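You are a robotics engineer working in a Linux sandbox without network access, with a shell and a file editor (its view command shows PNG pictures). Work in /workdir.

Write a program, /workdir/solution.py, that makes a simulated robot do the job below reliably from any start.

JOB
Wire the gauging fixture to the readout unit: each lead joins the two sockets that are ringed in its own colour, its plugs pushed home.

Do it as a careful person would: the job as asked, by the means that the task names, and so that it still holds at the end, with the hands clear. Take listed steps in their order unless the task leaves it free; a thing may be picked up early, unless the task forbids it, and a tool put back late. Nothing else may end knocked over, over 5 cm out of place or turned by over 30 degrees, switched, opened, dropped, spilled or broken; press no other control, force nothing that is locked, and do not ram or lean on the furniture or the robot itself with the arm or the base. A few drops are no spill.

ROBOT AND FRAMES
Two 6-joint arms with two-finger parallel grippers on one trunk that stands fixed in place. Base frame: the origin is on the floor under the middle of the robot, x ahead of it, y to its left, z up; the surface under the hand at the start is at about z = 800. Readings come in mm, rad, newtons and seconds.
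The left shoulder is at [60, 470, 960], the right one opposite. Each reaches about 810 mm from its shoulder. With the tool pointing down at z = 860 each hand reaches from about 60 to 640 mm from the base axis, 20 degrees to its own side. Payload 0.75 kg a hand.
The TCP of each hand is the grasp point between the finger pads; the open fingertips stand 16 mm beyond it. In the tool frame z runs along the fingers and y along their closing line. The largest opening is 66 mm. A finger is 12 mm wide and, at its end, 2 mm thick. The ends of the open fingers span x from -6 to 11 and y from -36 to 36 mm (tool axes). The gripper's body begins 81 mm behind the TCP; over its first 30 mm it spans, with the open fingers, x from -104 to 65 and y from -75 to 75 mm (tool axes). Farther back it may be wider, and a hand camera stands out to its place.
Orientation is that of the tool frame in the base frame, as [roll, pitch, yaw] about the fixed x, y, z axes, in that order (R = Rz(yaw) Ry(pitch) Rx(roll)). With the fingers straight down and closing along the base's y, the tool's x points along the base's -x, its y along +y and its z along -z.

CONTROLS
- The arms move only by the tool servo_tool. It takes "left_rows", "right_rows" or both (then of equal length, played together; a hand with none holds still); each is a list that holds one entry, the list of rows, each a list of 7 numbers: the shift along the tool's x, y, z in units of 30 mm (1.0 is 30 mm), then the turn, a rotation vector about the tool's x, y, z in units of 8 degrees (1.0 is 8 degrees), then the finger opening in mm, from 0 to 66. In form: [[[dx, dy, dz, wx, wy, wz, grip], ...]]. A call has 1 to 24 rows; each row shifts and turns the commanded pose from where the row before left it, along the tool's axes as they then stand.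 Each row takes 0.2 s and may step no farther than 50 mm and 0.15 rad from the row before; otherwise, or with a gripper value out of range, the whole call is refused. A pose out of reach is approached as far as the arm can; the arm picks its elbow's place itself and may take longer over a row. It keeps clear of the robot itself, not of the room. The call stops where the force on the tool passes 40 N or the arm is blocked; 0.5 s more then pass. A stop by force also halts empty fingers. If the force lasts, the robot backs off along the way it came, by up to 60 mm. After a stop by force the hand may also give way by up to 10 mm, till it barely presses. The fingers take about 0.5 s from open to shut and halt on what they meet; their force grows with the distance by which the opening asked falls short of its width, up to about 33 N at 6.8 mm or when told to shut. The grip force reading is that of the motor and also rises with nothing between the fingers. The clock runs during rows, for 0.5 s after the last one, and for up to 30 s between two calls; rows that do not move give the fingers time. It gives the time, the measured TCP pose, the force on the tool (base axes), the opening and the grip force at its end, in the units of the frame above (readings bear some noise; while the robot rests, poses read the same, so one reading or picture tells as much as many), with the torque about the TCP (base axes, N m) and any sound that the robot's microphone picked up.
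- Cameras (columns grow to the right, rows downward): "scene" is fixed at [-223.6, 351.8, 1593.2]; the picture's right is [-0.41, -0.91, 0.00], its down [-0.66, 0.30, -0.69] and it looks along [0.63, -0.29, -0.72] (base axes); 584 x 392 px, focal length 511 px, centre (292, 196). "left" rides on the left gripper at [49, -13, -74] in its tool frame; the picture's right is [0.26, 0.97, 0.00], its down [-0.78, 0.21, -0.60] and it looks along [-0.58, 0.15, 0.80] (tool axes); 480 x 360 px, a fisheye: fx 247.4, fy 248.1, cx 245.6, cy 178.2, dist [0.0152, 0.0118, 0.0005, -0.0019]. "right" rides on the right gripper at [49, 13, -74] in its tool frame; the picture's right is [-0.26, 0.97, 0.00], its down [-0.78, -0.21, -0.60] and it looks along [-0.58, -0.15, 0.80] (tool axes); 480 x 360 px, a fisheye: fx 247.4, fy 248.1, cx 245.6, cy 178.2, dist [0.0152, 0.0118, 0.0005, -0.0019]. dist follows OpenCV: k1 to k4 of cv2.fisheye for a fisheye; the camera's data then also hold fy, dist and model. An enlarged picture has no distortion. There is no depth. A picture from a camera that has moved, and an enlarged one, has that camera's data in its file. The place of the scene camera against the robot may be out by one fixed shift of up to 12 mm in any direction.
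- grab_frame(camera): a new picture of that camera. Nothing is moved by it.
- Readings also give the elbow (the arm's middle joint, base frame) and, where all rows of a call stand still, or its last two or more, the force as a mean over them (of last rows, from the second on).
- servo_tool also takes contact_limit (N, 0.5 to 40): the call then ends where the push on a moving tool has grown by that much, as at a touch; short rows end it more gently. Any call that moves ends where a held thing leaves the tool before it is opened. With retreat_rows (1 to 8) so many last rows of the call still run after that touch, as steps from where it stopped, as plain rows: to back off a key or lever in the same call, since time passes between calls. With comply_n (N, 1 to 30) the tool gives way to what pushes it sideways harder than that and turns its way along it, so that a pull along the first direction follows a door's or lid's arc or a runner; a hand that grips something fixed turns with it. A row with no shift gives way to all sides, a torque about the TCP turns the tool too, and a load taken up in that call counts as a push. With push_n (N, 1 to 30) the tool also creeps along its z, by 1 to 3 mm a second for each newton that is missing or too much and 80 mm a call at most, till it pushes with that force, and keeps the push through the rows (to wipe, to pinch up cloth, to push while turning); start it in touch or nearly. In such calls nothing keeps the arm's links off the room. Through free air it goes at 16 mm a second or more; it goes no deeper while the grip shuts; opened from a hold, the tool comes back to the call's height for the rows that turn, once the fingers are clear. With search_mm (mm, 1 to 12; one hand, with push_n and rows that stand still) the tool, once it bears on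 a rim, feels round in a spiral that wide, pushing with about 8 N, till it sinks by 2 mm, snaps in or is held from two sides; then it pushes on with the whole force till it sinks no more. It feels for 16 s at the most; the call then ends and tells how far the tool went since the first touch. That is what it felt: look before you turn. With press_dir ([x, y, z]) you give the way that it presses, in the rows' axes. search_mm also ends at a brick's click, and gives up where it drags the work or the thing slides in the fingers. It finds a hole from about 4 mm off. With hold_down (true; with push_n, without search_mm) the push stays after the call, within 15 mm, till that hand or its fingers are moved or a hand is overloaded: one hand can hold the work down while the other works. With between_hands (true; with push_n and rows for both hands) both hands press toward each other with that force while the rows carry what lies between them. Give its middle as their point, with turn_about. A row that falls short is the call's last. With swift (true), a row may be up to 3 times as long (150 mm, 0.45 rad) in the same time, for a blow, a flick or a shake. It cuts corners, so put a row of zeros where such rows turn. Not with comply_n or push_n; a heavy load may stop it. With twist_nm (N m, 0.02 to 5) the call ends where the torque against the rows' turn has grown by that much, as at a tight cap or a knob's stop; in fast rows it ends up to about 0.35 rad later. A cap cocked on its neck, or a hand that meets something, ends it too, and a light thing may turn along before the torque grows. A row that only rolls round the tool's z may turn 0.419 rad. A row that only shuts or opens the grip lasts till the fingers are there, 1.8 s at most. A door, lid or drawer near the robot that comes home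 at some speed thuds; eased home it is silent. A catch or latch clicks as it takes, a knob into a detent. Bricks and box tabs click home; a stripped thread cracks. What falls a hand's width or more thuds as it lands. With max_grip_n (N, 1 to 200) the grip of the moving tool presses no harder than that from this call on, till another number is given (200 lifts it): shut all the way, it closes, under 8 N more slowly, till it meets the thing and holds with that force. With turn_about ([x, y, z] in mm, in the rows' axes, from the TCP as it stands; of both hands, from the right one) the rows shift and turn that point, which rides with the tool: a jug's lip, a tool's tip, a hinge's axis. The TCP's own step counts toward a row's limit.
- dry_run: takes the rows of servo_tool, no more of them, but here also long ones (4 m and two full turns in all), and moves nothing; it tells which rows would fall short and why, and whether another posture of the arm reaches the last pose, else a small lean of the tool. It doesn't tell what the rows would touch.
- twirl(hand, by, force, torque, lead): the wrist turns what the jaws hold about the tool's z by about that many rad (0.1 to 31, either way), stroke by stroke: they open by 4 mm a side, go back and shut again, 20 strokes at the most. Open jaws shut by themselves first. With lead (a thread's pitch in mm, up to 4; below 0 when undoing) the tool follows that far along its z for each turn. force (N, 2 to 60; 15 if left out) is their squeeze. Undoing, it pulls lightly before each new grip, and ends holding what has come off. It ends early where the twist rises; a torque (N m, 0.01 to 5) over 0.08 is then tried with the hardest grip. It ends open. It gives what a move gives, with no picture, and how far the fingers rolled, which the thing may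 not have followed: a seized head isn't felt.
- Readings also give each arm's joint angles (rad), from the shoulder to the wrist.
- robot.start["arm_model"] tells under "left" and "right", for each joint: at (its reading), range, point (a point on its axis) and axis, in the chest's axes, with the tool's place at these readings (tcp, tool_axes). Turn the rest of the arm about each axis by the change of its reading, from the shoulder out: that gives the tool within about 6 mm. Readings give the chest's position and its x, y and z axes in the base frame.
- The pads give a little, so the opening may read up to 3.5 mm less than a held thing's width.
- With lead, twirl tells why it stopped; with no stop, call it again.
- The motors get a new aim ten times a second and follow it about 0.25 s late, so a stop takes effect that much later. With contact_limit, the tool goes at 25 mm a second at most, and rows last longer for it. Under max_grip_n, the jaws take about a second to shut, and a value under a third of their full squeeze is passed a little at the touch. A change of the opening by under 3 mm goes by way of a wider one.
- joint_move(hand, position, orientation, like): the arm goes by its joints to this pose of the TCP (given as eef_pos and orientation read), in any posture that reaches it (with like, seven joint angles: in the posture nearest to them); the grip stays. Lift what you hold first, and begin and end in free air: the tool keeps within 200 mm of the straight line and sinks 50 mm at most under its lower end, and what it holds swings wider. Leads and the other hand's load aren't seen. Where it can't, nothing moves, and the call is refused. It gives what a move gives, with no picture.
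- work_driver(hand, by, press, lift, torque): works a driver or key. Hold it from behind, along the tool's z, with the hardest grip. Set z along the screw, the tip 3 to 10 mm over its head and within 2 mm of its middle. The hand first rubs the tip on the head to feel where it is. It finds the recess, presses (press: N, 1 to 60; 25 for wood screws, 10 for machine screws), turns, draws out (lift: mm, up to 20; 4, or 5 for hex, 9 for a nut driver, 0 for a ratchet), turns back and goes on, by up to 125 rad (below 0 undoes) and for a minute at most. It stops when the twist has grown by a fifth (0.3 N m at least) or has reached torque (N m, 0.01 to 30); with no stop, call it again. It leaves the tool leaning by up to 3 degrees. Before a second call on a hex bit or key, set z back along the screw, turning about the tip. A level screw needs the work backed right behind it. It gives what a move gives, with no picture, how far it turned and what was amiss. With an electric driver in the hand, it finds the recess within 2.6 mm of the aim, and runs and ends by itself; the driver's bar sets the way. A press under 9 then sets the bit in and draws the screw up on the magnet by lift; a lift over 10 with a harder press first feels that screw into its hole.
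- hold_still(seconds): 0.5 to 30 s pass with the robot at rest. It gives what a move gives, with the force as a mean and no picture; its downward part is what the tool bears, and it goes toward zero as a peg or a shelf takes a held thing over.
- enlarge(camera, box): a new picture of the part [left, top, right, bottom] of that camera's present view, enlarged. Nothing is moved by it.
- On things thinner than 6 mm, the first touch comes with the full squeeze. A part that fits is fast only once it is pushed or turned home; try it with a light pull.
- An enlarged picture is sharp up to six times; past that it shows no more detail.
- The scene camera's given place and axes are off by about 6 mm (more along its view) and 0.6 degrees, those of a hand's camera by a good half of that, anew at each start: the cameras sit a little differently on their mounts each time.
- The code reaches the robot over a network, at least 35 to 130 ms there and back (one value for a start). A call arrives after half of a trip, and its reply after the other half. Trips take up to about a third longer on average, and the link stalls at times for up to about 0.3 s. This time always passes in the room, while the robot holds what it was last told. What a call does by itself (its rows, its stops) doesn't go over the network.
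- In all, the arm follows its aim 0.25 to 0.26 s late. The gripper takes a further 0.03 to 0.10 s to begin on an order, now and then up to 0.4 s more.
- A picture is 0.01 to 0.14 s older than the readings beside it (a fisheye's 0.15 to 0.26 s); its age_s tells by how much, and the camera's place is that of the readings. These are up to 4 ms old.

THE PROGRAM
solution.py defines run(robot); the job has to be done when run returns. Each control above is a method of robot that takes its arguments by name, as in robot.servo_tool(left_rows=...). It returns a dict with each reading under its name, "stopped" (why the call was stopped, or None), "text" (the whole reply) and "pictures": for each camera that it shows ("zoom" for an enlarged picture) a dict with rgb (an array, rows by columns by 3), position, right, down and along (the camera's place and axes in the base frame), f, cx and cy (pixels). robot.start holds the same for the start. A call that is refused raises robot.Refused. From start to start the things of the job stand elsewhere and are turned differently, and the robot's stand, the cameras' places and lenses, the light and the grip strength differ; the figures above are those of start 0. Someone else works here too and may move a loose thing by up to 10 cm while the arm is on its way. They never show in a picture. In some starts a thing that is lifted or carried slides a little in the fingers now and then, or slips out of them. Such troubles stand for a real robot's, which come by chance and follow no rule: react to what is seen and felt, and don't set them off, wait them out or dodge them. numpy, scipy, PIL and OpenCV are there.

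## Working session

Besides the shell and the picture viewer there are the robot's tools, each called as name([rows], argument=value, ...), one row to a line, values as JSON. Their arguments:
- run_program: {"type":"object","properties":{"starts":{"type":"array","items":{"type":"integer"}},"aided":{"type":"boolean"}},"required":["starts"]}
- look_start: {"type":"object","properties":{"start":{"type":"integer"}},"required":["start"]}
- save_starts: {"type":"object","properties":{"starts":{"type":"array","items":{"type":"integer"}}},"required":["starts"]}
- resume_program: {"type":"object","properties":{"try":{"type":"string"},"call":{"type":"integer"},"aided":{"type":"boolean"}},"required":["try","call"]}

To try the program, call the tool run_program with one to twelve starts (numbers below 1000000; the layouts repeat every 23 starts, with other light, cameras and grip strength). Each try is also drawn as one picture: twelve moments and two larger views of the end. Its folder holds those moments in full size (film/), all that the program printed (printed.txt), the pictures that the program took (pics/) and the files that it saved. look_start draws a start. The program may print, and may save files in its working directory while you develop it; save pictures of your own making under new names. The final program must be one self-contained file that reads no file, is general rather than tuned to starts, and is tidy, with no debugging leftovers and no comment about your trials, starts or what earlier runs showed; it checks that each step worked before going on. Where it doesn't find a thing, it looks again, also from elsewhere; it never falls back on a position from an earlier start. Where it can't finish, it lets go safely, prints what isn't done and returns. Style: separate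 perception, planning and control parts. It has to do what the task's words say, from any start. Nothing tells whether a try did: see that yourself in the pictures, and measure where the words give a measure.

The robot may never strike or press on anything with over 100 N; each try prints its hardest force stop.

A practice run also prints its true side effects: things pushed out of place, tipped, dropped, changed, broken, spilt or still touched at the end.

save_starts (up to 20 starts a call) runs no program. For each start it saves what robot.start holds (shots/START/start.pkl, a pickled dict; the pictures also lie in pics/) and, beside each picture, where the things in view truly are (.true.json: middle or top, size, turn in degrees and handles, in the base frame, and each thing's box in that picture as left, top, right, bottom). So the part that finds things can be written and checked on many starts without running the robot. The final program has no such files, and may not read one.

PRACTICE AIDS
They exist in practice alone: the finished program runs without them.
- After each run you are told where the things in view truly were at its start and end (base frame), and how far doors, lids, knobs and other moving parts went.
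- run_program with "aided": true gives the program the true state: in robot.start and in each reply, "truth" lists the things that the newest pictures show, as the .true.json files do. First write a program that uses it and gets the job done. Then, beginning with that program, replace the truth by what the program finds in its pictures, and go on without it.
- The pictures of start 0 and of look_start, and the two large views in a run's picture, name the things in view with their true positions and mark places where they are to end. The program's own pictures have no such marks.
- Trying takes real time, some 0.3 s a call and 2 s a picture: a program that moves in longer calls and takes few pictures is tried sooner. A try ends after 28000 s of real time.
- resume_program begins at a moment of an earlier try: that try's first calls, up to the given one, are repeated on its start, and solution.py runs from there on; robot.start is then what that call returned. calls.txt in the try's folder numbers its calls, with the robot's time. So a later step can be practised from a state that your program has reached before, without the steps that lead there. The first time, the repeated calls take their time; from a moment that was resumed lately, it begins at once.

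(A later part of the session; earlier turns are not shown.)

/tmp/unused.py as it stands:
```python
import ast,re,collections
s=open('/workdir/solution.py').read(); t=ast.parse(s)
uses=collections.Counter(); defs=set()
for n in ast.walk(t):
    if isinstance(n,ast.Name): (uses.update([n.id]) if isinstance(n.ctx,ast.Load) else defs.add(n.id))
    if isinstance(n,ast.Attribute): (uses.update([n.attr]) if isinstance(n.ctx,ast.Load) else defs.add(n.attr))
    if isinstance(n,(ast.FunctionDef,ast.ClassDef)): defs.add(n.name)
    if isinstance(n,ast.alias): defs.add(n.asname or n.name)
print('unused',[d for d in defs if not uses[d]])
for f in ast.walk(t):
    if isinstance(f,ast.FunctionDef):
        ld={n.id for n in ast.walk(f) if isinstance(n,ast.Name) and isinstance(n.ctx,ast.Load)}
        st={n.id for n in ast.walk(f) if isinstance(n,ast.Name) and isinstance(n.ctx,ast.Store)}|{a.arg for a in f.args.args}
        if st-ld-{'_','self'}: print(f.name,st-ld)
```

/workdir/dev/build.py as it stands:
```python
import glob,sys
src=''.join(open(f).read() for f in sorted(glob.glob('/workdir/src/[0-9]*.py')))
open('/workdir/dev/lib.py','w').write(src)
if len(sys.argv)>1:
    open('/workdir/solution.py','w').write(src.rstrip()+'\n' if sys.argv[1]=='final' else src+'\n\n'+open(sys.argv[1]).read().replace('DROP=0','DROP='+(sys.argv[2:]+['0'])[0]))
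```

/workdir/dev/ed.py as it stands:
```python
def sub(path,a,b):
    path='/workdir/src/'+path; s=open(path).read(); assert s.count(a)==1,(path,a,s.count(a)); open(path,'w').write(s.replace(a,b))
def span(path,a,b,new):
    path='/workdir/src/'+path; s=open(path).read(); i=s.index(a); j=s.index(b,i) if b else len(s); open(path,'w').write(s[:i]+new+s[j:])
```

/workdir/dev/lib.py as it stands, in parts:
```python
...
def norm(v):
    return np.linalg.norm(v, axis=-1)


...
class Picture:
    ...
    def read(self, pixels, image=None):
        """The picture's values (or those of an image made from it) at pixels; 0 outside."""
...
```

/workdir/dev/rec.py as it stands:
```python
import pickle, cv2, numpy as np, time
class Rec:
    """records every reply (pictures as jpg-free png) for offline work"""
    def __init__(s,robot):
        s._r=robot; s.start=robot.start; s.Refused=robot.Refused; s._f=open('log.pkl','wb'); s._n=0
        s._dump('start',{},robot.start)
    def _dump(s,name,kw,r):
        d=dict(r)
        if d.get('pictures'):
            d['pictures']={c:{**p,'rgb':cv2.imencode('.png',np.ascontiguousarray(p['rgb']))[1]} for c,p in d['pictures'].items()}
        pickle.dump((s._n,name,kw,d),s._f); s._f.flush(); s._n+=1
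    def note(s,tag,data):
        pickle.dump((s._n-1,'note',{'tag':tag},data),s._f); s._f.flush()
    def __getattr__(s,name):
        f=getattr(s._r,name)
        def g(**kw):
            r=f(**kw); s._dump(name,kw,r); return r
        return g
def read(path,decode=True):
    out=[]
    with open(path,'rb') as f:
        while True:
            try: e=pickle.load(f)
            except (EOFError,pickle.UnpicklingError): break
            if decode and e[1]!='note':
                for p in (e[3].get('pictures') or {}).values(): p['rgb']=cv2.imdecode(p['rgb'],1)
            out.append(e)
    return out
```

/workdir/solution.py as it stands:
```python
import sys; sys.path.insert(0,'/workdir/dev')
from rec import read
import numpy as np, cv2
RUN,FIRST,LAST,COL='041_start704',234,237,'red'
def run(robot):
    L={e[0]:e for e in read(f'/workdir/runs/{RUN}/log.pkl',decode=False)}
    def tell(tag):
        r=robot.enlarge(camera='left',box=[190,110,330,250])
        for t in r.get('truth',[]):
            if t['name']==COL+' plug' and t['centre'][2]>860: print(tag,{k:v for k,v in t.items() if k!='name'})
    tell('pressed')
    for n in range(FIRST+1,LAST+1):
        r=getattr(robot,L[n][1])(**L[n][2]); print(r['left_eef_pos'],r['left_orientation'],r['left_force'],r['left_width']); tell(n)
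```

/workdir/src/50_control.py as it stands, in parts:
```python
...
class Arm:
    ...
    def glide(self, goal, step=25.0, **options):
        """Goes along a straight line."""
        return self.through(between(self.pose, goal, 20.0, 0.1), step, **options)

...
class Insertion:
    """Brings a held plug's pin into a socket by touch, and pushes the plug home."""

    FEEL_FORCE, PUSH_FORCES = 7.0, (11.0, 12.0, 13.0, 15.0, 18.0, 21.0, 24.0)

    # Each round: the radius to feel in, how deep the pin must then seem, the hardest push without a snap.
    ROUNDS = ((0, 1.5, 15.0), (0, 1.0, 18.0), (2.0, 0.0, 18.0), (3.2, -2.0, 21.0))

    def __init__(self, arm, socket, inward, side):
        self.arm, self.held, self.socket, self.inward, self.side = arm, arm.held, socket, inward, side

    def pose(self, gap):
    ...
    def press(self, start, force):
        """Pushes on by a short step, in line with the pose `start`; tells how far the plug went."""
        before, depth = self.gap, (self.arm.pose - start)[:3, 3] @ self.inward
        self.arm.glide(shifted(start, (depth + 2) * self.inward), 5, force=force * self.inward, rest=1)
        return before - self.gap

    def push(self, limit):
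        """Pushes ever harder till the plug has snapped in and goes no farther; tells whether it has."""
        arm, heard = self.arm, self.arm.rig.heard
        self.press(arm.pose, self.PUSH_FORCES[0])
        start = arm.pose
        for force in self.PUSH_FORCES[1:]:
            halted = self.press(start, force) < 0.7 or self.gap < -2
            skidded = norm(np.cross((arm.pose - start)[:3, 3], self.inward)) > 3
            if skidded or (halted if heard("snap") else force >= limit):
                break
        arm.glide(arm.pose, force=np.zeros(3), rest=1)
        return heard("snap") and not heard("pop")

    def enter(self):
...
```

```bash
cd /workdir && cat src/60_job.py && cat dev/trace.py
```

```text
# ======================================================================================
# The job
# ======================================================================================

class Job:
    """Surveys the bench, connects the eight plugs and inspects them."""

    def __init__(self, robot):
        self.rig = Rig(robot)
        self.calibration, self.planner = self.rig.calibration, self.rig.planner
        self.plugged = self.planner.plugged
        self.to_do, self.lying = [], []
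        self.unseated = {}   # plugs that stand in their sockets but may not be home, with their gaps

    # ------------------------------------------------------------ finding things

    def tour(self, arm, kind, count):
        """Pictures of a device from many sides."""
        pictures = []
        for joints in self.planner.calibration_views(arm.hand, arm.joints, self.calibration.device(kind), count):
            arm.travel(joints, MAX_OPENING, margin=45)
            pictures.append(arm.look())
        return pictures

    def survey(self, kind):
        """Finds a device and calibrates its hand on it."""
        hand = OWN_HAND[kind]
        arm, side = self.rig.arm(hand), np.sign(self.calibration.chains[hand].shoulder[1])
        for x, y in itertools.product((460, 530, 390), (140, 20, 270, -110)):
            target = np.array([x, side * y, TABLE_Z + SOCKET_HEIGHT[kind]])
            joints = self.planner.view(hand, target, [np.pi], np.radians(50), 260)
            if joints is None:
                continue
            arm.travel(joints, MAX_OPENING, margin=70)
            picture = arm.look()
            device = find_device(picture, kind, self.calibration.table_z)
            if device is None:
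                continue
            self.calibration.add_device(device)
            pictures = [picture, *self.tour(arm, kind, 7)]
            self.calibration.add_fingers(pictures, arm.width)
            if self.calibration.learn(pictures, kind, needed=5):
                return
        raise Setback(f"the {kind} was not found")

    def cross_check(self, kind):
        """Has the other hand sight a device too, so that both arms agree on where things are."""
        pictures = self.tour(self.rig.arm(other_of(HANDS, OWN_HAND[kind])), kind, 4)
        if len(pictures) > 1:
            self.calibration.learn(pictures, kind, needed=2)

    def note_plugs(self, picture):
        """Remembers the loose plugs that a picture shows, and gives them."""
        found = [plug for plug in find_lying_plugs(picture, self.calibration.table_z)
                 if self.planner.is_loose(plug, picture.eye)]
        self.lying = found + [old for old in self.lying if not any(
            new.colour == old.colour and norm(new.face - old.face) < 200 for new in found)]
        return found

    def forget(self, plug):
        self.lying = [other for other in self.lying if other is not plug]

    def remembered(self, kind, colour):
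        """The likeliest remembered plug for a socket: the nearer end, while both are loose."""
        home = self.planner.home_of_plugs(kind)[0]
        plugs = [plug for plug in self.lying if plug.colour == colour]
        if len(plugs) < 2 and all(colour != plugged for _, plugged in self.plugged):
            plugs = [plug for plug in plugs if norm(plug.face - home) < 0.55 * LEAD_LENGTH]
        return min(plugs, key=lambda plug: norm(plug.face - home), default=None)

    def look_down(self, hand, joints):
        """An overview of the bench from a posture."""
        arm = self.rig.arm(hand)
        arm.travel(joints, MAX_OPENING, margin=20)
        return arm.look()

    def search(self, kind, colour):
        """Gives plugs that may be the one for a socket, looking over the bench as needed."""
        views, hints = self.planner.search_views(kind), 6
        while hints:
            plug = self.remembered(kind, colour)
            if plug is not None:
                hints -= 1
                yield plug
                self.forget(plug)
            elif view := next(views, None):
                self.note_plugs(self.look_down(*view))
            else:
                return

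    def leads_in_the_way(self, plug):
        """The colours of the leads that lie on a plug's lead, and of those where the fingers would close."""
        hand, joints = self.planner.view_down(plug.at(BARREL_END), [np.arctan2(-plug.axis[1], -plug.axis[0])])
        on_top, beside = set(), set()
        if hand is not None:
            picture = self.look_down(hand, joints)
            found = self.note_plugs(picture)
            for new in (new for new in found if new.colour == plug.colour):
                on_top |= leads_on_top(picture, new, self.calibration.table_z) | plugs_behind(new, found)
                beside |= leads_beside(picture, new)
        return on_top, beside

    def lies_under(self, kind, colour, upper):
        """Tells whether a lead's loose end is seen to lie under the lead `upper`."""
        plug = self.remembered(kind, colour)
        return plug is not None and upper in self.leads_in_the_way(plug)[0]

    def close_in(self, plug, kind, usual):
        """Hovers over a plug till it is seen to lie still there; gives it and its grasp, if any."""
        grasp = self.planner.grasp_for(plug, kind, self.lying, usual)[0]
        for _ in range(4):
            if grasp is None:
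                hand, joints = self.planner.view_down(plug.at(GRIP_AT))
            else:
                hand, joints = grasp.hand, self.planner.posture(grasp.hand, grasp.hover)
            if hand is None:
                return plug, None
            arm = self.rig.arm(hand)
            arm.travel(joints, grasp.opening if grasp else MAX_OPENING)
            self.forget(plug)
            found = [new for new in self.note_plugs(arm.look(plug.at(GRIP_AT), 55)) if new.colour == plug.colour]
            found = found or [new for new in self.note_plugs(arm.look()) if new.colour == plug.colour]
            if not found:
                break
            before, plug = plug, min(found, key=lambda new: norm(new.face - plug.face))
            hovered, grasp = grasp, self.planner.grasp_for(plug, kind, self.lying, usual)[0]
            still = norm(plug.face - before.face) < 12 and angle_between(plug.axis, before.axis) < 0.2
            if still and (grasp is None or hovered and grasp.hand == hand):
                return plug, grasp
        return None, None

    # ------------------------------------------------------------ connecting

    def clear_way(self, plug, kind):
        """Gives precedence to the leads that lie on or right beside the one whose turn it is."""
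        if (kind, plug.colour) not in self.to_do and any(other == kind for other, _ in self.to_do):
            on_top, beside = self.leads_in_the_way(plug)
            for colour in sorted(on_top) + sorted(beside - on_top):
                if (kind, colour) not in self.to_do:
                    continue
                if colour in on_top or not self.lies_under(kind, colour, plug.colour):
                    self.connect(kind, colour)

    def pick(self, kind, colour, opening):
        """Finds and lifts the plug for a socket; gives the arm, or None if it is out of sight or reach."""
        for hint in self.search(kind, colour):
            self.clear_way(hint, kind)
            plug, grasp = self.close_in(hint, kind, opening)
            if grasp is not None:
                arm = self.rig.arms[grasp.hand]
                arm.take(grasp, plug)
                self.forget(plug)
                return arm
            if plug is not None:
                break
        return None

    def pull_out(self, kind, colour):
        """Takes a plug out of its socket; gives the arm."""
        device = self.calibration.device(kind)
        plug = Plug(colour, device.socket(colour) - self.unseated[kind, colour] * device.inward, device.inward)
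        grasp, held = self.planner.socketed_grasp(plug, kind)
        if grasp is None:
            raise Setback("the plug in the socket is out of reach")
        arm = self.rig.arm(grasp.hand)
        arm.travel(self.planner.posture(arm.hand, grasp.hover), grasp.opening)
        arm.close_on(grasp)
        start = arm.pose
        arm.glide(shifted(start, -22 * plug.axis), 6, force=-4 * plug.axis)
        if (start - arm.pose)[:3, 3] @ plug.axis < 15:
            raise Setback("the plug did not come out")
        del self.unseated[kind, colour]
        arm.held = held
        return arm

    def fetch(self, kind, colour, opening):
        """Gets hold of the plug for a socket, be it loose or in there; gives the arm, or None."""
        if (kind, colour) in self.plugged:
            self.plugged.remove((kind, colour))
            self.unseated[kind, colour] = 0.0
        return self.pull_out(kind, colour) if (kind, colour) in self.unseated else self.pick(kind, colour, opening)

    def line_up(self, arm, kind):
        """Holds the plug before its socket and measures both there; gives the insertion."""
        device, held = self.calibration.device(kind), arm.held
        socket = device.socket(held.colour)
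        for _ in range(3):
            side = self.planner.plugging_side(arm.hand, held, kind)
            if side is None:
                raise Setback("the plug cannot go in as it is held")
            goal = plugging_pose(held, device.inward, socket, side, stand_off(held))
            face, joints = apply(arm.pose, held.face) - socket, self.planner.posture(arm.hand, goal)
            in_line = face @ device.inward < 0 and norm(np.cross(face, device.inward)) < 25
            if in_line and np.abs(joints - arm.joints).max() < 0.8:
                arm.glide(goal)
            else:
                arm.travel(joints, step=30)
            if not arm.holds_plug:
                raise Setback("the plug slipped out")
            picture = arm.look(apply(arm.pose, held.face), 45)
            before, held = held, find_held_plug(picture, self.calibration.tool_pose(arm.hand, picture.joints), held)
            if held.score < 0.45:
                raise Setback("the plug was not seen in the fingers")
            arm.held = held
            if angle_between(held.axis, before.axis) < 0.12:
                break
        ring = measure_ring(picture, device, socket, held.colour)
        if ring is not None and ring[1] < 0.5:
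            socket = ring[0]
        return Insertion(arm, socket, device.inward, side)

    def plug_in(self, arm, kind):
        """Inserts the held plug and lets go of it once it is home.

        Between two attempts the plug is carried aside, as a loop of cable may have been in its way.
        """
        aside = 40 * UP - 70 * level(self.calibration.device(kind).yaw)
        for shift in (0.0, 0.0, 2.5, -2.5):
            insertion = self.line_up(arm, kind)
            insertion.socket = insertion.socket + shift * insertion.side
            if insertion.enter():
                self.plugged.add((kind, arm.held.colour))
                arm.let_go()
                return
            insertion.withdraw()
            joints = self.planner.posture(arm.hand, shifted(insertion.pose(stand_off(arm.held)), aside))
            if joints is not None:
                arm.travel(joints, step=30, margin=5)
        raise Setback("the plug did not go home")

    def put_down(self, arm, kind):
        """Lays the held plug on the bench, handy for the device or else where it was taken from."""
        handy = self.planner.resting_poses(arm.hand, arm.joints, arm.held, kind, self.lying)
        for pose in itertools.chain(handy, [shifted(arm.taken_from, 3 * UP)]):
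            joints = self.planner.posture(arm.hand, shifted(pose, HOVER * UP))
            if joints is not None:
                arm.travel(joints, step=30)
                arm.glide(pose)
                self.lying.insert(0, arm.held.moved(arm.pose))
                arm.let_go()
                return

    def finish_leads(self, kind, lost):
        """Connects the half-done leads that are not under a lost one, lest they be swept off with it."""
        for colour in COLOURS:
            half_done = (kind, colour) in self.to_do and (other_of(OWN_HAND, kind), colour) in self.plugged
            if half_done and not self.lies_under(kind, colour, lost):
                self.connect(kind, colour)

    def lay_anew(self, kind, colour, opening):
        """Brings a plug that is out of sight or reach into the open, by the lead's other plug."""
        other = other_of(OWN_HAND, kind)
        if (other, colour) in self.to_do:
            self.to_do.remove((other, colour))
        self.finish_leads(other, colour)
        arm = self.fetch(other, colour, opening)
        if arm is None:
            raise Setback("neither of its plugs was seen where the fingers can reach it")
        self.lying = [plug for plug in self.lying if plug.colour != colour]
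        for joints in self.planner.hoist(arm.hand, arm.joints, kind):
            arm.travel(joints, step=18)
            arm.play([], rest=8)   # the hanging plug stops swinging
        self.plug_in(arm, other)

    def connect(self, kind, colour):
        """Gets one plug into its socket, beginning anew after a setback."""
        self.to_do.remove((kind, colour))
        for opening in (21.0, 21.0, 17.0, 25.0):
            try:
                arm = self.fetch(kind, colour, opening)
                if arm is not None:
                    return self.plug_in(arm, kind)
                self.lay_anew(kind, colour, opening)
            except Setback as setback:
                print(f"{colour} at the {kind}: {setback}")
                self.free_hands(kind)

    def free_hands(self, kind):
        """Puts down what the hands still hold, or leaves it in its socket, and takes them off the bench."""
        for arm in self.rig.arms.values():
            if arm.held is not None and arm.holds_plug and not self.planner.is_socketed(arm.held.moved(arm.pose)):
                self.attempt(self.put_down, arm, kind)
            if arm.opening == 0 or self.planner.height([arm.pose], RELEASE) < 20:
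                arm.let_go()

    # ------------------------------------------------------------ inspecting

    def inspect(self, kind):
        """Looks at a device from up to three sides and notes the plugs that are out or loose."""
        arm, device = self.rig.arm(OWN_HAND[kind]), self.calibration.device(kind)
        target, unsure = device.middle - 15 * device.inward, set(COLOURS)
        gaps = {}
        for turn, elevation in np.radians(INSPECTION_VIEWS[kind]):
            joints = self.planner.view(arm.hand, target, [device.yaw + np.pi + turn], elevation, 190)
            if joints is None or not unsure:
                continue
            arm.travel(joints, MAX_OPENING, margin=50)
            picture = arm.look(target, 85)
            for colour in sorted(unsure):
                plug = find_socketed_plug(picture, device, colour)
                if plug.score > 0.4:
                    gaps[colour] = (device.socket(colour) - plug.face) @ device.inward
                elif socket_is_empty(picture, device, colour):
                    gaps.setdefault(colour, np.inf)
            unsure -= {colour for colour, gap in gaps.items() if gap < SEATED}
        for colour, gap in gaps.items():
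            socket = kind, colour
            if gap >= SEATED:
                self.plugged.discard(socket)
            elif socket in self.unseated:
                self.plugged.add(socket)
            self.unseated.pop(socket, None)
            if SEATED <= gap < np.inf:
                self.unseated[socket] = gap

    # ------------------------------------------------------------ the whole

    def open_sockets(self, kinds=("readout", "fixture")):
        """The sockets still to do; each hand works toward its own side, away from its plugs."""
        sockets = []
        for kind in kinds:
            colours = self.calibration.first_seen[kind].colours if kind in self.calibration.first_seen else COLOURS
            sockets += [(kind, colour) for colour in (colours[::-1] if kind == "readout" else colours)]
        return [socket for socket in sockets if socket not in self.plugged]

    def attempt(self, step, *arguments):
        """Takes a step that the job can go on without."""
        try:
            step(*arguments)
        except Setback as setback:
            print(f"{step.__name__.replace('_', ' ')}: {setback}")

    def wire(self):
        for arm in self.rig.arms.values():
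            arm.anchor()
        for kind in OWN_HAND:
            self.survey(kind)
        for kind in OWN_HAND:
            self.attempt(self.cross_check, kind)
        for _ in range(3):
            self.to_do = self.open_sockets()
            while self.to_do:
                self.connect(*self.to_do[0])
            for kind in OWN_HAND:
                self.attempt(self.inspect, kind)
            if not self.open_sockets():
                return

    def run(self):
        try:
            self.wire()
        except Exception as trouble:   # whatever it was, the hands have to let go and get clear
            print(f"Stopped: {trouble}")
        self.free_hands("readout")
        for hand in HANDS:
            self.attempt(self.rig.park, hand)
        left = [f"{colour} at the {kind}" for kind, colour in self.open_sockets()]
        print("Not done: " + ", ".join(left) if left else "All four leads are connected.")


def run(robot):
    Job(robot).run()
import sys,time as _time; sys.path.insert(0,'/workdir/dev')
from rec import Rec
import pickle, traceback
np.set_printoptions(precision=1,suppress=True,linewidth=200)
LOG=open('my.txt','w'); STATE={}; CAP=2000; DROP=0
def say(*a):
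    r=STATE.get('rec'); print('%3d'%(r._n-1 if r else 0),'%5.1f'%(STATE['job'].rig.reply['t'] if 'job' in STATE else 0),*a,file=LOG,flush=True)
def show(v):
    if isinstance(v,Plug): return f"<{v.colour[0]} {v.face} h{np.degrees(np.arctan2(v.axis[1],v.axis[0])):.0f} p{np.degrees(np.arcsin(v.axis[2])):.0f} s{v.score:.2f}>"
    if isinstance(v,Grasp): return f"<G {v.hand[0]} o{v.opening:.0f} lean{np.degrees(np.arcsin(v.pose[2,0])):.0f} roll{np.degrees(np.arcsin(v.pose[2,1])):.0f}>"
    if isinstance(v,Device): return f"<{v.kind} {v.middle} {v.yaw:.3f}>"
    if isinstance(v,Insertion): return f"<I {show(v.held)} d{v.socket-STATE['job'].calibration.device('fixture' if v.inward[2]<-.5 else 'readout').socket(v.held.colour)} side{np.round(v.side,2).tolist()}>"
    if isinstance(v,(list,tuple)): return '['+' '.join(map(show,v))+']'
    if isinstance(v,(float,np.floating)): return '%.2f'%v
    if isinstance(v,(Arm,Picture,Job,Planner,Calibration)): return ''
    if isinstance(v,np.ndarray) and v.ndim>1: return ''
    return str(v)
def wrapf(owner,name,args=False,extra=None):
    f=globals()[name] if owner is None else getattr(owner,name)
    def g(*a,**k):
        try: r=f(*a,**k)
        except Setback as e: say(name,'SETBACK',e); raise
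        if name=='pull_out' and r is None: return r
        say(name,*(show(x) for x in a[1:] if args),'->',show(r),extra(*a) if extra else '')
        return r
    g.__name__=name
    if owner is None: globals()[name]=g
    else: setattr(owner,name,g)
def where(I,*a):
    tip=apply(I.arm.pose,I.held.at(PIN_LENGTH))-I.socket
    return f"{np.array([tip@np.cross(I.inward,I.side),tip@I.side,I.gap])} {I.arm.rig.sounds} w{I.arm.width}"
_hoist=Planner.hoist
for o,n,a,e in [(Job,'survey',1,lambda s,k:show(s.calibration.device(k))+str(np.round(s.calibration.values[OWN_HAND[k]]*np.r_[[57.3]*6,1,1,1,[57.3]*3,1,1,1,[57.3]*3],1))+show(s.calibration.table_z)),(Calibration,'learn',0,None),(Job,'cross_check',1,lambda s,k:show([s.calibration.device(k) for k in OWN_HAND])+''.join(str(np.round(s.calibration.values[h][:6]*57.3,1)) for h in HANDS)),(Calibration,'fit',0,lambda s:len(s.ring_sightings)),(Job,'note_plugs',0,None),(Job,'close_in',1,None),(Job,'leads_in_the_way',1,None),(Arm,'take',0,lambda s,*a:show(s.held)+str(s.width)),
    (Arm,'settle',0,lambda s,goal,point,*a:apply(s.pose,point)-apply(goal,point)),(None,'find_held_plug',0,None),(Job,'line_up',0,None),(Insertion,'enter',0,where),(Insertion,'push',1,where),(Insertion,'press',0,lambda I,s,f:f'F{f} '+where(I)+str(np.array(I.arm.rig.reply[I.arm.hand+'_force']))),(Job,'connect',1,None),(Job,'put_down',0,None),(Job,'lay_anew',1,None),(Job,'finish_leads',1,None),(Job,'pull_out',1,lambda s,*a:[x.width for x in s.rig.arms.values()]),(Planner,'hoist',0,lambda s,h,q,k:h+str([s.calibration.tool_pose(h,j)[:3,3] for j in _hoist(s,h,q,k)])),(Job,'inspect',1,lambda s,k:str(s.open_sockets()))]+STATE.get('more',[]):
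    wrapf(o,n,a,e)
_wire=Job.wire
def wire(self):
    try: _wire(self)
    except Exception: traceback.print_exc(file=LOG); raise
Job.wire=wire
_call=Rig.call
def call(self,control,**k):
    if self.reply['t']>CAP: raise RuntimeError('practice cap')
    if DROP and control=='servo_tool' and STATE.get('armed'):
        key=[x for x in k if x.endswith('_rows')][0]; rows=k[key][0]
        if rows[0][6]==0 and len(rows)>5:
            STATE['armed']=False; rng=STATE['rng']; cut=rng.integers(1,len(rows))
            k[key]=[rows[:cut][:18]+[[0]*6+[20]]*3+[[0]*7]*3]; _call(self,control,**k)
            say('   ! DROP at',np.array(self.reply[key[:-5]+'_eef_pos'])); return 'dropped'
    s=_call(self,control,**k)
    if s or self.reply.get('heard'): say('   !',control,s or '',self.reply.get('heard',''))
    return s
Rig.call=call
_fsp=find_socketed_plug
def find_socketed_plug(p,d,c):
    r=_fsp(p,d,c); say('   socketed',c,'gap %.1f score %.2f'%((d.socket(c)-r.face)@d.inward,r.score)); return r
_take=Arm.take
def take(self,*a):
    r=_take(self,*a); STATE['armed']=STATE['rng'].random()<DROP; return r
Arm.take=take
def run(robot):
    STATE['rng']=np.random.default_rng(int(abs(sum(robot.start['left_eef_pos'])+robot.start['pictures']['left']['rgb'].sum())))
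    STATE['rec']=robot=Rec(robot); STATE['job']=job=Job(robot); t=_time.process_time()
    try: job.run()
    except Exception: traceback.print_exc(file=LOG); print(traceback.format_exc()[-200:])
    finally:
        say('cpu',round(_time.process_time()-t)); c=job.calibration
        pickle.dump(dict(values=c.values,first={k:(d.kind,d.middle,d.yaw,d.colours) for k,d in c.first_seen.items()},plugged=job.plugged),open('cal.pkl','wb'))
```

```bash
cd /workdir && ls runs | tail -12 && grep -n "press\|push\|enter" runs/041_705/my.txt | cut -c1-170 | head -70
```

```text
039_start487
039_start495
039_start590
039_start704
039_start705
040_start1009
041_start487
041_start495
041_start590
041_start704
041_start705
042_start704grep: runs/041_705/my.txt: No such file or directory
```

```bash
cd /workdir && grep -n "press\|push\|enter" runs/041_start705/my.txt | cut -c1-150 | head -70; cat dev/sum.py
```

```text
31: 83 186.3 press -> 2.37 F11.0 [-1.6  1.6  5. ]  w11.5[-16.5 -12.6  -0.6]
33: 84 187.4 press -> 3.18 F12.0 [-2.1  1.8  1.8] snap w11.3[-15.4 -13.   -1.4]
34: 85 188.6 press -> 1.51 F13.0 [-2.4  1.6  0.3] snap w11.3[-20.4 -14.9  -1. ]
35: 86 190.2 press -> -0.01 F15.0 [-2.5  1.6  0.3] snap w11.3[-10.6   4.9  -4.4]
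36: 87 191.3 push 15.00 -> True [-1.8  1.9  0.6] snap w11.3
37: 87 191.3 enter -> True [-1.8  1.9  0.6] snap w11.3
48:107 223.8 press -> 2.76 F11.0 [-2.   0.9  5.2]  w11.5[-14.8  -8.8   0.3]
50:108 225.0 press -> 3.75 F12.0 [-2.2  0.8  1.4] snap w11.5[-13.1  -8.7  -0.1]
51:109 226.1 press -> 1.01 F13.0 [-2.2  0.9  0.4] snap w11.5[-18.2 -11.2   0.2]
52:110 227.3 press -> 0.09 F15.0 [-2.4  0.7  0.3] snap w11.5[-21.  -10.5   2.6]
53:111 228.5 push 18.00 -> True [-1.8  0.8  0.4] snap w11.5
54:111 228.5 enter -> True [-1.8  0.8  0.4] snap w11.5
65:130 260.9 press -> 2.52 F11.0 [-2.7  0.9  4.7]  w11.5[-15.6 -10.3   0.6]
67:131 261.8 press -> 3.31 F12.0 [-2.8  0.8  1.4] snap w11.5[-13.4  -7.8   0. ]
68:132 263.0 press -> 1.24 F13.0 [-3.   0.8  0.2] snap w11.5[-19.   -9.4   0.7]
69:133 264.2 press -> 0.11 F15.0 [-3.1  0.8  0.1] snap w11.5[-21.  -11.1   2.4]
70:134 265.3 push 18.00 -> True [-2.5  0.9  0.3] snap w11.5
71:134 265.3 enter -> True [-2.5  0.9  0.3] snap w11.5
80:149 290.8 press -> 1.10 F11.0 [-1.9  0.7  6.1]  w11.5[-12.2  -7.   -1.3]
81:150 291.8 press -> 1.29 F12.0 [-1.9  0.6  4.8]  w11.5[-12.5  -6.2   0.4]
82:151 292.8 press -> 0.19 F13.0 [-2.   0.5  4.7]  w11.5[-12.6  -4.7  -0.9]
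83:152 293.7 press -> 2.33 F15.0 [-2.   0.7  2.3]  w11.5[-14.6  -5.7  -1.7]
84:153 294.9 push 15.00 -> False [-1.3  0.8  2.2]  w11.5
85:155 298.0 press -> 0.20 F11.0 [-1.6  0.8  2.1]  w11.5[-12.   -3.8  -1.9]
87:156 299.0 press -> 0.55 F12.0 [-1.9  1.   1.6] snap w11.5[-12.4  -5.2  -1.8]
88:157 300.0 push 18.00 -> True [-1.5  1.   1.6] snap w11.5
89:157 300.0 enter -> True [-1.5  1.   1.6] snap w11.5
102:182 344.9 press -> 5.37 F11.0 [-1.3  1.9 -2.1] snap w11.5[-2.7  2.3 11.7]
103:183 346.1 press -> 0.88 F12.0 [-1.2  1.4 -3. ] snap w11.5[-5.7  6.2 17.7]
104:184 347.3 push 18.00 -> True [-1.2  1.3 -3.2] snap w11.5
105:184 347.3 enter -> True [-1.2  1.3 -3.2] snap w11.5
118:204 384.2 press -> 1.69 F11.0 [-0.5 -1.4  3.4]  w11.5[-7.2  3.2 15.4]
119:205 385.4 press -> 0.55 F12.0 [-0.  -2.1  2.9]  w11.5[-5.4  3.1 19.7]
120:206 386.6 press -> 0.51 F13.0 [-0.4 -2.2  2.4]  w11.5[ 0.3  1.3 17.4]
121:207 387.5 press -> 1.55 F15.0 [-0.6 -1.7  0.8]  w11.5[ 4.3 -0.7 18.5]
123:208 388.7 press -> 1.00 F18.0 [-0.6 -2.2 -0.2] snap w11.5[-3.4  2.3 27.1]
124:209 389.9 press -> 0.11 F21.0 [-0.5 -2.  -0.3] snap w11.5[-0.4  0.9 29.6]
125:210 391.0 push 18.00 -> True [-0.9 -2.1 -0.2] snap w11.5
126:210 391.0 enter -> True [-0.9 -2.1 -0.2] snap w11.5
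136:225 418.8 press -> 5.00 F11.0 [0.1 0.8 0.1] snap w11.5[-3.7  4.2 12.9]
137:226 419.9 press -> 0.17 F12.0 [ 0.1  0.7 -0.1] snap w11.5[-7.1  4.7 18. ]
138:227 420.9 push 15.00 -> True [-0.   0.7  0. ] snap w11.5
139:227 420.9 enter -> True [-0.   0.7  0. ] snap w11.5
150:248 460.2 press -> 4.17 F11.0 [-0.9  1.7  0.3] snap w11.5[-8.5  3.9 13.8]
151:249 461.4 press -> 0.19 F12.0 [-0.6  1.3  0.1] snap w11.5[-9.1  5.3 18.9]
152:250 462.3 push 18.00 -> True [-0.8  1.4  0.3] snap w11.5
153:250 462.3 enter -> True [-0.8  1.4  0.3] snap w11.5
import sys,glob,re,numpy as np
for d in sorted(glob.glob(f'/workdir/runs/{sys.argv[1]}*')):
    T=open(d+'/my.txt').read().splitlines(); g=lambda k:[l for l in T if k in l]
    f=lambda k,p:np.array([float(re.search(p,l).group(1)) for l in g(k) if re.search(p,l)] or [np.nan])
    gaps=f('socketed',r'gap (\S+)'); sc=f('socketed',r'score (\S+)'); ok=sc>.4
    print(d.split('/')[-1],'t',T[-1].split()[1],'fit',f(' fit ',r'-> (\S+)').max(),'held',f('find_held',r' s(\S+)>').min(),'d',max([np.abs(np.array(re.search(r' d\[(.*?)\]',l).group(1).split(),float)).max() for l in g('line_up -> ')] or [0]),
      'snapgap',*np.percentile(f('enter -> True',r'(\S+?) ?\] '),[0,100]).round(1),'insp',*(np.percentile(gaps[ok],[0,100]) if ok.any() else []),'low',sc[~ok].tolist()[:6],'looks',len(g('note_plugs')))
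    for l in T:
        if 'SETBACK' in l and 'no loose' not in l or '-> False' in l or ('   !' in l and not l.rstrip().endswith('servo_tool  snap')) or 'Error' in l: print('     ',l[:170])
```

```bash
cd /workdir && cat > /tmp/e.py <<'EOF'
import sys; sys.path.insert(0,'/workdir/dev')
from ed import *
span('50_control.py','    def push(self, limit):','        arm.glide(arm.pose, force=np.zeros(3), rest=1)\n        return heard','''    def push(self, limit):
        """Pushes ever harder till the plug snaps in, and on till it goes no farther; tells whether it has."""
        arm, heard = self.arm, self.arm.rig.heard
        self.press(arm.pose, self.PUSH_FORCES[0])
        start = arm.pose
        for force in self.PUSH_FORCES[1:]:
            snapped = heard("snap")
            halted = self.press(start, max(force, self.SEAT_FORCE) if snapped else force) < 0.7 or self.gap < -2
            skidded = norm(np.cross((arm.pose - start)[:3, 3], self.inward)) > 3
            in_vain = force >= limit and not heard("snap")
            if skidded or (halted and (snapped or in_vain)):
                break
''')
sub('50_control.py','    FEEL_FORCE, PUSH_FORCES = 7.0, (11.0, 12.0, 13.0, 15.0, 18.0, 21.0, 24.0)','    FEEL_FORCE, SEAT_FORCE, PUSH_FORCES = 7.0, 15.0, (11.0, 12.0, 13.0, 15.0, 18.0, 21.0, 24.0)')
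EOF
python /tmp/e.py && python dev/build.py dev/trace.py && python -c "import ast;ast.parse(open('solution.py').read())" && sed -n '/def push/,/return heard/p' src/50_control.py; ls /tmp/unused.py
```

```text
    def push(self, limit):
        """Pushes ever harder till the plug snaps in, and on till it goes no farther; tells whether it has."""
        arm, heard = self.arm, self.arm.rig.heard
        self.press(arm.pose, self.PUSH_FORCES[0])
        start = arm.pose
        for force in self.PUSH_FORCES[1:]:
            snapped = heard("snap")
            halted = self.press(start, max(force, self.SEAT_FORCE) if snapped else force) < 0.7 or self.gap < -2
            skidded = norm(np.cross((arm.pose - start)[:3, 3], self.inward)) > 3
            in_vain = force >= limit and not heard("snap")
            if skidded or (halted and (snapped or in_vain)):
                break
        arm.glide(arm.pose, force=np.zeros(3), rest=1)
        return heard("snap") and not heard("pop")
/tmp/unused.py
```

run_program(starts=[705,704,1012,1013])

```text
start 705: the program ran to its end; ended at 482 s after 250 calls; force stops 0; side effects: none; picture: runs/043_start705/film.png
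truly, at the start (base frame, mm): green lead middle [320.0, 129.0, 802.0]; green plug middle [321.0, 378.0, 806.0], turned -1.0 degrees; green plug middle [311.0, -120.0, 806.0], turned 179.0 degrees; red lead middle [338.0, 56.0, 803.0]; red plug middle [336.0, 300.0, 806.0], turned 0.0 degrees; red plug middle [333.0, -188.0, 806.0], turned 180.0 degrees; blue lead middle [375.0, 70.0, 803.0]; blue plug middle [371.0, 319.0, 806.0], turned 0.0 degrees; blue plug middle [371.0, -179.0, 806.0], turned 180.0 degrees; yellow lead middle [416.0, 64.0, 803.0]; yellow plug middle [407.0, 308.0, 806.0], turned 1.0 degrees; yellow plug middle [417.0, -180.0, 806.0], turned -179.0 degrees; drill bush middle [384.0, -290.0, 815.0], turned -90.0 degrees; drill bush middle [420.0, -290.0, 815.0], turned -90.0 degrees; drill bush middle [384.0, -326.0, 815.0], turned -90.0 degrees; drill bush middle [456.0, -290.0, 815.0], turned -90.0 degrees
truly, at the end (base frame, mm): green lead middle [408.0, 32.0, 858.0]; green plug middle [478.0, 185.0, 881.0], turned -57.0 degrees; green plug middle [428.0, -125.0, 830.0], turned -91.0 degrees; red lead middle [403.0, 82.0, 868.0]; red plug middle [478.0, 264.0, 882.0], turned -55.0 degrees; red plug middle [428.0, -85.0, 830.0], turned -88.0 degrees; blue lead middle [430.0, 29.0, 858.0]; blue plug middle [479.0, 144.0, 882.0], turned -6.0 degrees; blue plug middle [428.0, -45.0, 830.0], turned -85.0 degrees; yellow lead middle [448.0, 87.0, 866.0]; yellow plug middle [478.0, 224.0, 882.0], turned 37.0 degrees; yellow plug middle [428.0, -5.0, 830.0], turned 83.0 degrees; shaft blank middle [324.0, -530.0, 819.0], turned 90.0 degrees; bush plate middle [388.0, -530.0, 806.0], turned -88.0 degrees; drill bush middle [384.0, -326.0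, 815.0], turned -90.0 degrees; thumb nut middle [323.0, -330.0, 807.0], turned -90.0 degrees
truly, parts that move: dial needle turns from 0 (shut) to 576 (open) degrees: -0.1 at the start, -0.1 to -0.1 on the way, -0.1 at the end; dial arm turns from 0 (shut) to 100 (open) degrees: -0 at the start, -0 to -0 on the way, -0 at the end; dial plunger slides from 0 (shut) to 8 (open) mm: -0 at the start, -0 to -0 on the way, -0 at the end
All four leads are connected.

start 704: the program ran to its end; ended at 476 s after 247 calls; force stops 0; side effects: none; picture: runs/043_start704/film.png
truly, at the start (base frame, mm): green lead middle [304.0, -51.0, 802.0]; green plug middle [295.0, 198.0, 806.0], turned 1.0 degrees; green plug middle [305.0, -299.0, 806.0], turned -179.0 degrees; red lead middle [345.0, -30.0, 803.0]; red plug middle [342.0, 214.0, 806.0], turned 0.0 degrees; red plug middle [342.0, -274.0, 806.0], turned 180.0 degrees; blue lead middle [375.0, -30.0, 803.0]; blue plug middle [371.0, 219.0, 806.0], turned 0.0 degrees; blue plug middle [371.0, -279.0, 806.0], turned 180.0 degrees; yellow lead middle [415.0, -28.0, 803.0]; yellow plug middle [409.0, 216.0, 806.0], turned 1.0 degrees; yellow plug middle [413.0, -272.0, 806.0], turned -180.0 degrees; drill bush middle [384.0, -390.0, 815.0], turned -90.0 degrees; drill bush middle [420.0, -390.0, 815.0], turned -90.0 degrees; drill bush middle [456.0, -390.0, 815.0], turned -90.0 degrees; drill bush middle [384.0, -426.0, 815.0], turned -90.0 degrees
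truly, at the end (base frame, mm): green lead middle [401.0, -70.0, 858.0]; green plug middle [478.0, 85.0, 881.0], turned -58.0 degrees; green plug middle [428.0, -225.0, 830.0], turned -98.0 degrees; red lead middle [409.0, -13.0, 856.0]; red plug middle [478.0, 164.0, 882.0], turned -57.0 degrees; red plug middle [428.0, -185.0, 830.0], turned -91.0 degrees; blue lead middle [437.0, -67.0, 858.0]; blue plug middle [478.0, 45.0, 881.0], turned 27.0 degrees; blue plug middle [428.0, -145.0, 830.0], turned -88.0 degrees; yellow lead middle [444.0, -5.0, 873.0]; yellow plug middle [478.0, 125.0, 881.0], turned -19.0 degrees; yellow plug middle [428.0, -105.0, 830.0], turned 92.0 degrees; drill bush middle [384.0, -426.0, 815.0], turned -90.0 degrees; thumb nut middle [323.0, -430.0, 807.0], turned -90.0 degrees; drill bush middle [420.0, -426.0, 815.0], turned -90.0 degrees; drill bush middle [384.0, -390.0, 815.0], turned -90.0 degrees
truly, parts that move: dial needle turns from 0 (shut) to 576 (open) degrees: -0.1 at the start, -0.1 to -0.1 on the way, -0.1 at the end; dial plunger slides from 0 (shut) to 8 (open) mm: -0 at the start, -0 to -0 on the way, -0 at the end; dial arm turns from 0 (shut) to 100 (open) degrees: -0 at the start, -0 to -0 on the way, -0 at the end
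All four leads are connected.

start 1012: the program ran to its end; ended at 477 s after 240 calls; force stops 0; side effects: none; picture: runs/043_start1012/film.png
truly, at the start (base frame, mm): green lead middle [251.0, 151.0, 802.0]; green plug middle [247.0, 400.0, 806.0], turned 0.0 degrees; green plug middle [248.0, -97.0, 806.0], turned -180.0 degrees; red lead middle [295.0, 120.0, 803.0]; red plug middle [292.0, 364.0, 806.0], turned 0.0 degrees; red plug middle [292.0, -124.0, 806.0], turned 180.0 degrees; blue lead middle [325.0, 120.0, 803.0]; blue plug middle [321.0, 369.0, 806.0], turned 0.0 degrees; blue plug middle [321.0, -129.0, 806.0], turned 180.0 degrees; yellow lead middle [364.0, 147.0, 803.0]; yellow plug middle [357.0, 390.0, 806.0], turned 1.0 degrees; yellow plug middle [364.0, -97.0, 806.0], turned -179.0 degrees; drill bush middle [334.0, -240.0, 815.0], turned -90.0 degrees; drill bush middle [370.0, -240.0, 815.0], turned -90.0 degrees; drill bush middle [406.0, -240.0, 815.0], turned -90.0 degrees; drill bush middle [334.0, -276.0, 815.0], turned -90.0 degrees
truly, at the end (base frame, mm): green lead middle [352.0, 81.0, 857.0]; green plug middle [428.0, 235.0, 881.0], turned -57.0 degrees; green plug middle [378.0, -75.0, 830.0], turned -91.0 degrees; red lead middle [356.0, 140.0, 858.0]; red plug middle [428.0, 315.0, 881.0], turned -54.0 degrees; red plug middle [378.0, -34.0, 830.0], turned -92.0 degrees; blue lead middle [371.0, 89.0, 853.0]; blue plug middle [428.0, 195.0, 881.0], turned -63.0 degrees; blue plug middle [378.0, 5.0, 830.0], turned -86.0 degrees; yellow lead middle [388.0, 150.0, 873.0]; yellow plug middle [428.0, 275.0, 881.0], turned -5.0 degrees; yellow plug middle [378.0, 45.0, 830.0], turned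 92.0 degrees; shaft blank middle [274.0, -480.0, 819.0], turned 90.0 degrees; bush plate middle [338.0, -480.0, 806.0], turned -88.0 degrees; vee block middle [332.0, -685.0, 815.0], turned -12.0 degrees; 8 mm GO ring gauge middle [535.0, 515.0, 805.0], turned -103.0 degrees
truly, parts that move: dial arm turns from 0 (shut) to 100 (open) degrees: -0 at the start, -0 to -0 on the way, -0 at the end; dial plunger slides from 0 (shut) to 8 (open) mm: -0 at the start, -0 to -0 on the way, -0 at the end; dial needle turns from 0 (shut) to 576 (open) degrees: -0.1 at the start, -0.1 to -0.1 on the way, -0.1 at the end; right bench drawer slides from 0 (shut) to 340 (open) mm: 0 at the start, 0 to 0 on the way, 0 at the end
All four leads are connected.

start 1013: the program ran to its end; ended at 493 s after 249 calls; force stops 0; side effects: none; picture: runs/043_start1013/film.png
truly, at the start (base frame, mm): green lead middle [312.0, 63.0, 802.0]; green plug middle [307.0, 312.0, 806.0], turned 0.0 degrees; green plug middle [310.0, -186.0, 806.0], turned -180.0 degrees; red lead middle [345.0, 70.0, 803.0]; red plug middle [342.0, 314.0, 806.0], turned 0.0 degrees; red plug middle [342.0, -174.0, 806.0], turned 180.0 degrees; blue lead middle [375.0, 70.0, 803.0]; blue plug middle [371.0, 319.0, 806.0], turned 0.0 degrees; blue plug middle [371.0, -179.0, 806.0], turned 180.0 degrees; yellow lead middle [410.0, 75.0, 803.0]; yellow plug middle [406.0, 319.0, 806.0], turned 0.0 degrees; yellow plug middle [407.0, -169.0, 806.0], turned -180.0 degrees; dial arm middle [638.0, 266.0, 925.0], turned to -0.0 degrees (shut 0.0, open 100.0); dial plunger middle [625.0, 270.0, 874.0], slid to -0.0 (shut 0.0, open 8.0); drill bush middle [384.0, -290.0, 815.0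], turned -90.0 degrees; drill bush middle [420.0, -290.0, 815.0], turned -90.0 degrees
truly, at the end (base frame, mm): green lead middle [397.0, 31.0, 856.0]; green plug middle [479.0, 184.0, 882.0], turned -53.0 degrees; green plug middle [428.0, -125.0, 830.0], turned -91.0 degrees; red lead middle [412.0, 90.0, 861.0]; red plug middle [479.0, 264.0, 882.0], turned -53.0 degrees; red plug middle [428.0, -85.0, 830.0], turned -87.0 degrees; blue lead middle [456.0, 49.0, 869.0]; blue plug middle [478.0, 145.0, 881.0], turned 3.0 degrees; blue plug middle [428.0, -45.0, 830.0], turned -89.0 degrees; yellow lead middle [436.0, 100.0, 858.0]; yellow plug middle [479.0, 224.0, 882.0], turned -34.0 degrees; yellow plug middle [428.0, -5.0, 830.0], turned 34.0 degrees; shaft blank middle [324.0, -530.0, 819.0], turned 90.0 degrees; bush plate middle [388.0, -530.0, 806.0], turned -89.0 degrees; drill bush middle [384.0, -326.0, 815.0], turned -90.0 degrees; thumb nut middle [323.0, -330.0, 807.0], turned -90.0 degrees
truly, parts that move: dial arm turns from 0 (shut) to 100 (open) degrees: -0 at the start, -0 to -0 on the way, -0 at the end; dial plunger slides from 0 (shut) to 8 (open) mm: -0 at the start, -0 to -0 on the way, -0 at the end; dial needle turns from 0 (shut) to 576 (open) degrees: -0.1 at the start, -0.1 to -0.1 on the way, -0.1 at the end; right bench drawer slides from 0 (shut) to 340 (open) mm: 0 at the start, 0 to 0 on the way, 0 at the end
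All four leads are connected.
```

```bash
cd /workdir && python dev/sum.py 043 && python dev/build.py final && python /tmp/unused.py; mkdir -p dev/v7 && cp src/* dev/v7/ && md5sum solution.py && wc -l solution.py && awk 'length>120' solution.py | wc -l; grep -n "open(\|pickle\|truth\|TODO\|start [0-9]" solution.py
```

```text
043_start1012 t 476.8 fit 0.26 held 0.82 d 1.0 snapgap -1.7 -1.3 insp -0.4 0.5 low [] looks 16
043_start1013 t 493.2 fit 0.29 held 0.82 d 1.4 snapgap -2.2 -1.2 insp -0.2 0.9 low [] looks 16
      190 385.5 push 15.00 -> False [ 0.7 -1.9  6.6]  w11.8
      216 427.5 push 15.00 -> False [ 1.2 -2.3  7.5]  w11.8
043_start704 t 476.0 fit 0.29 held 0.86 d 1.7 snapgap -4.6 1.4 insp -0.1 0.9 low [] looks 16
043_start705 t 482.4 fit 0.38 held 0.88 d 2.3 snapgap 0.1 0.5 insp -0.1 1.5 low [] looks 16
unused ['__init__', '_']
535ed8f9a93dfc628424e362eaacd66c  solution.py
1988 solution.py
0
```

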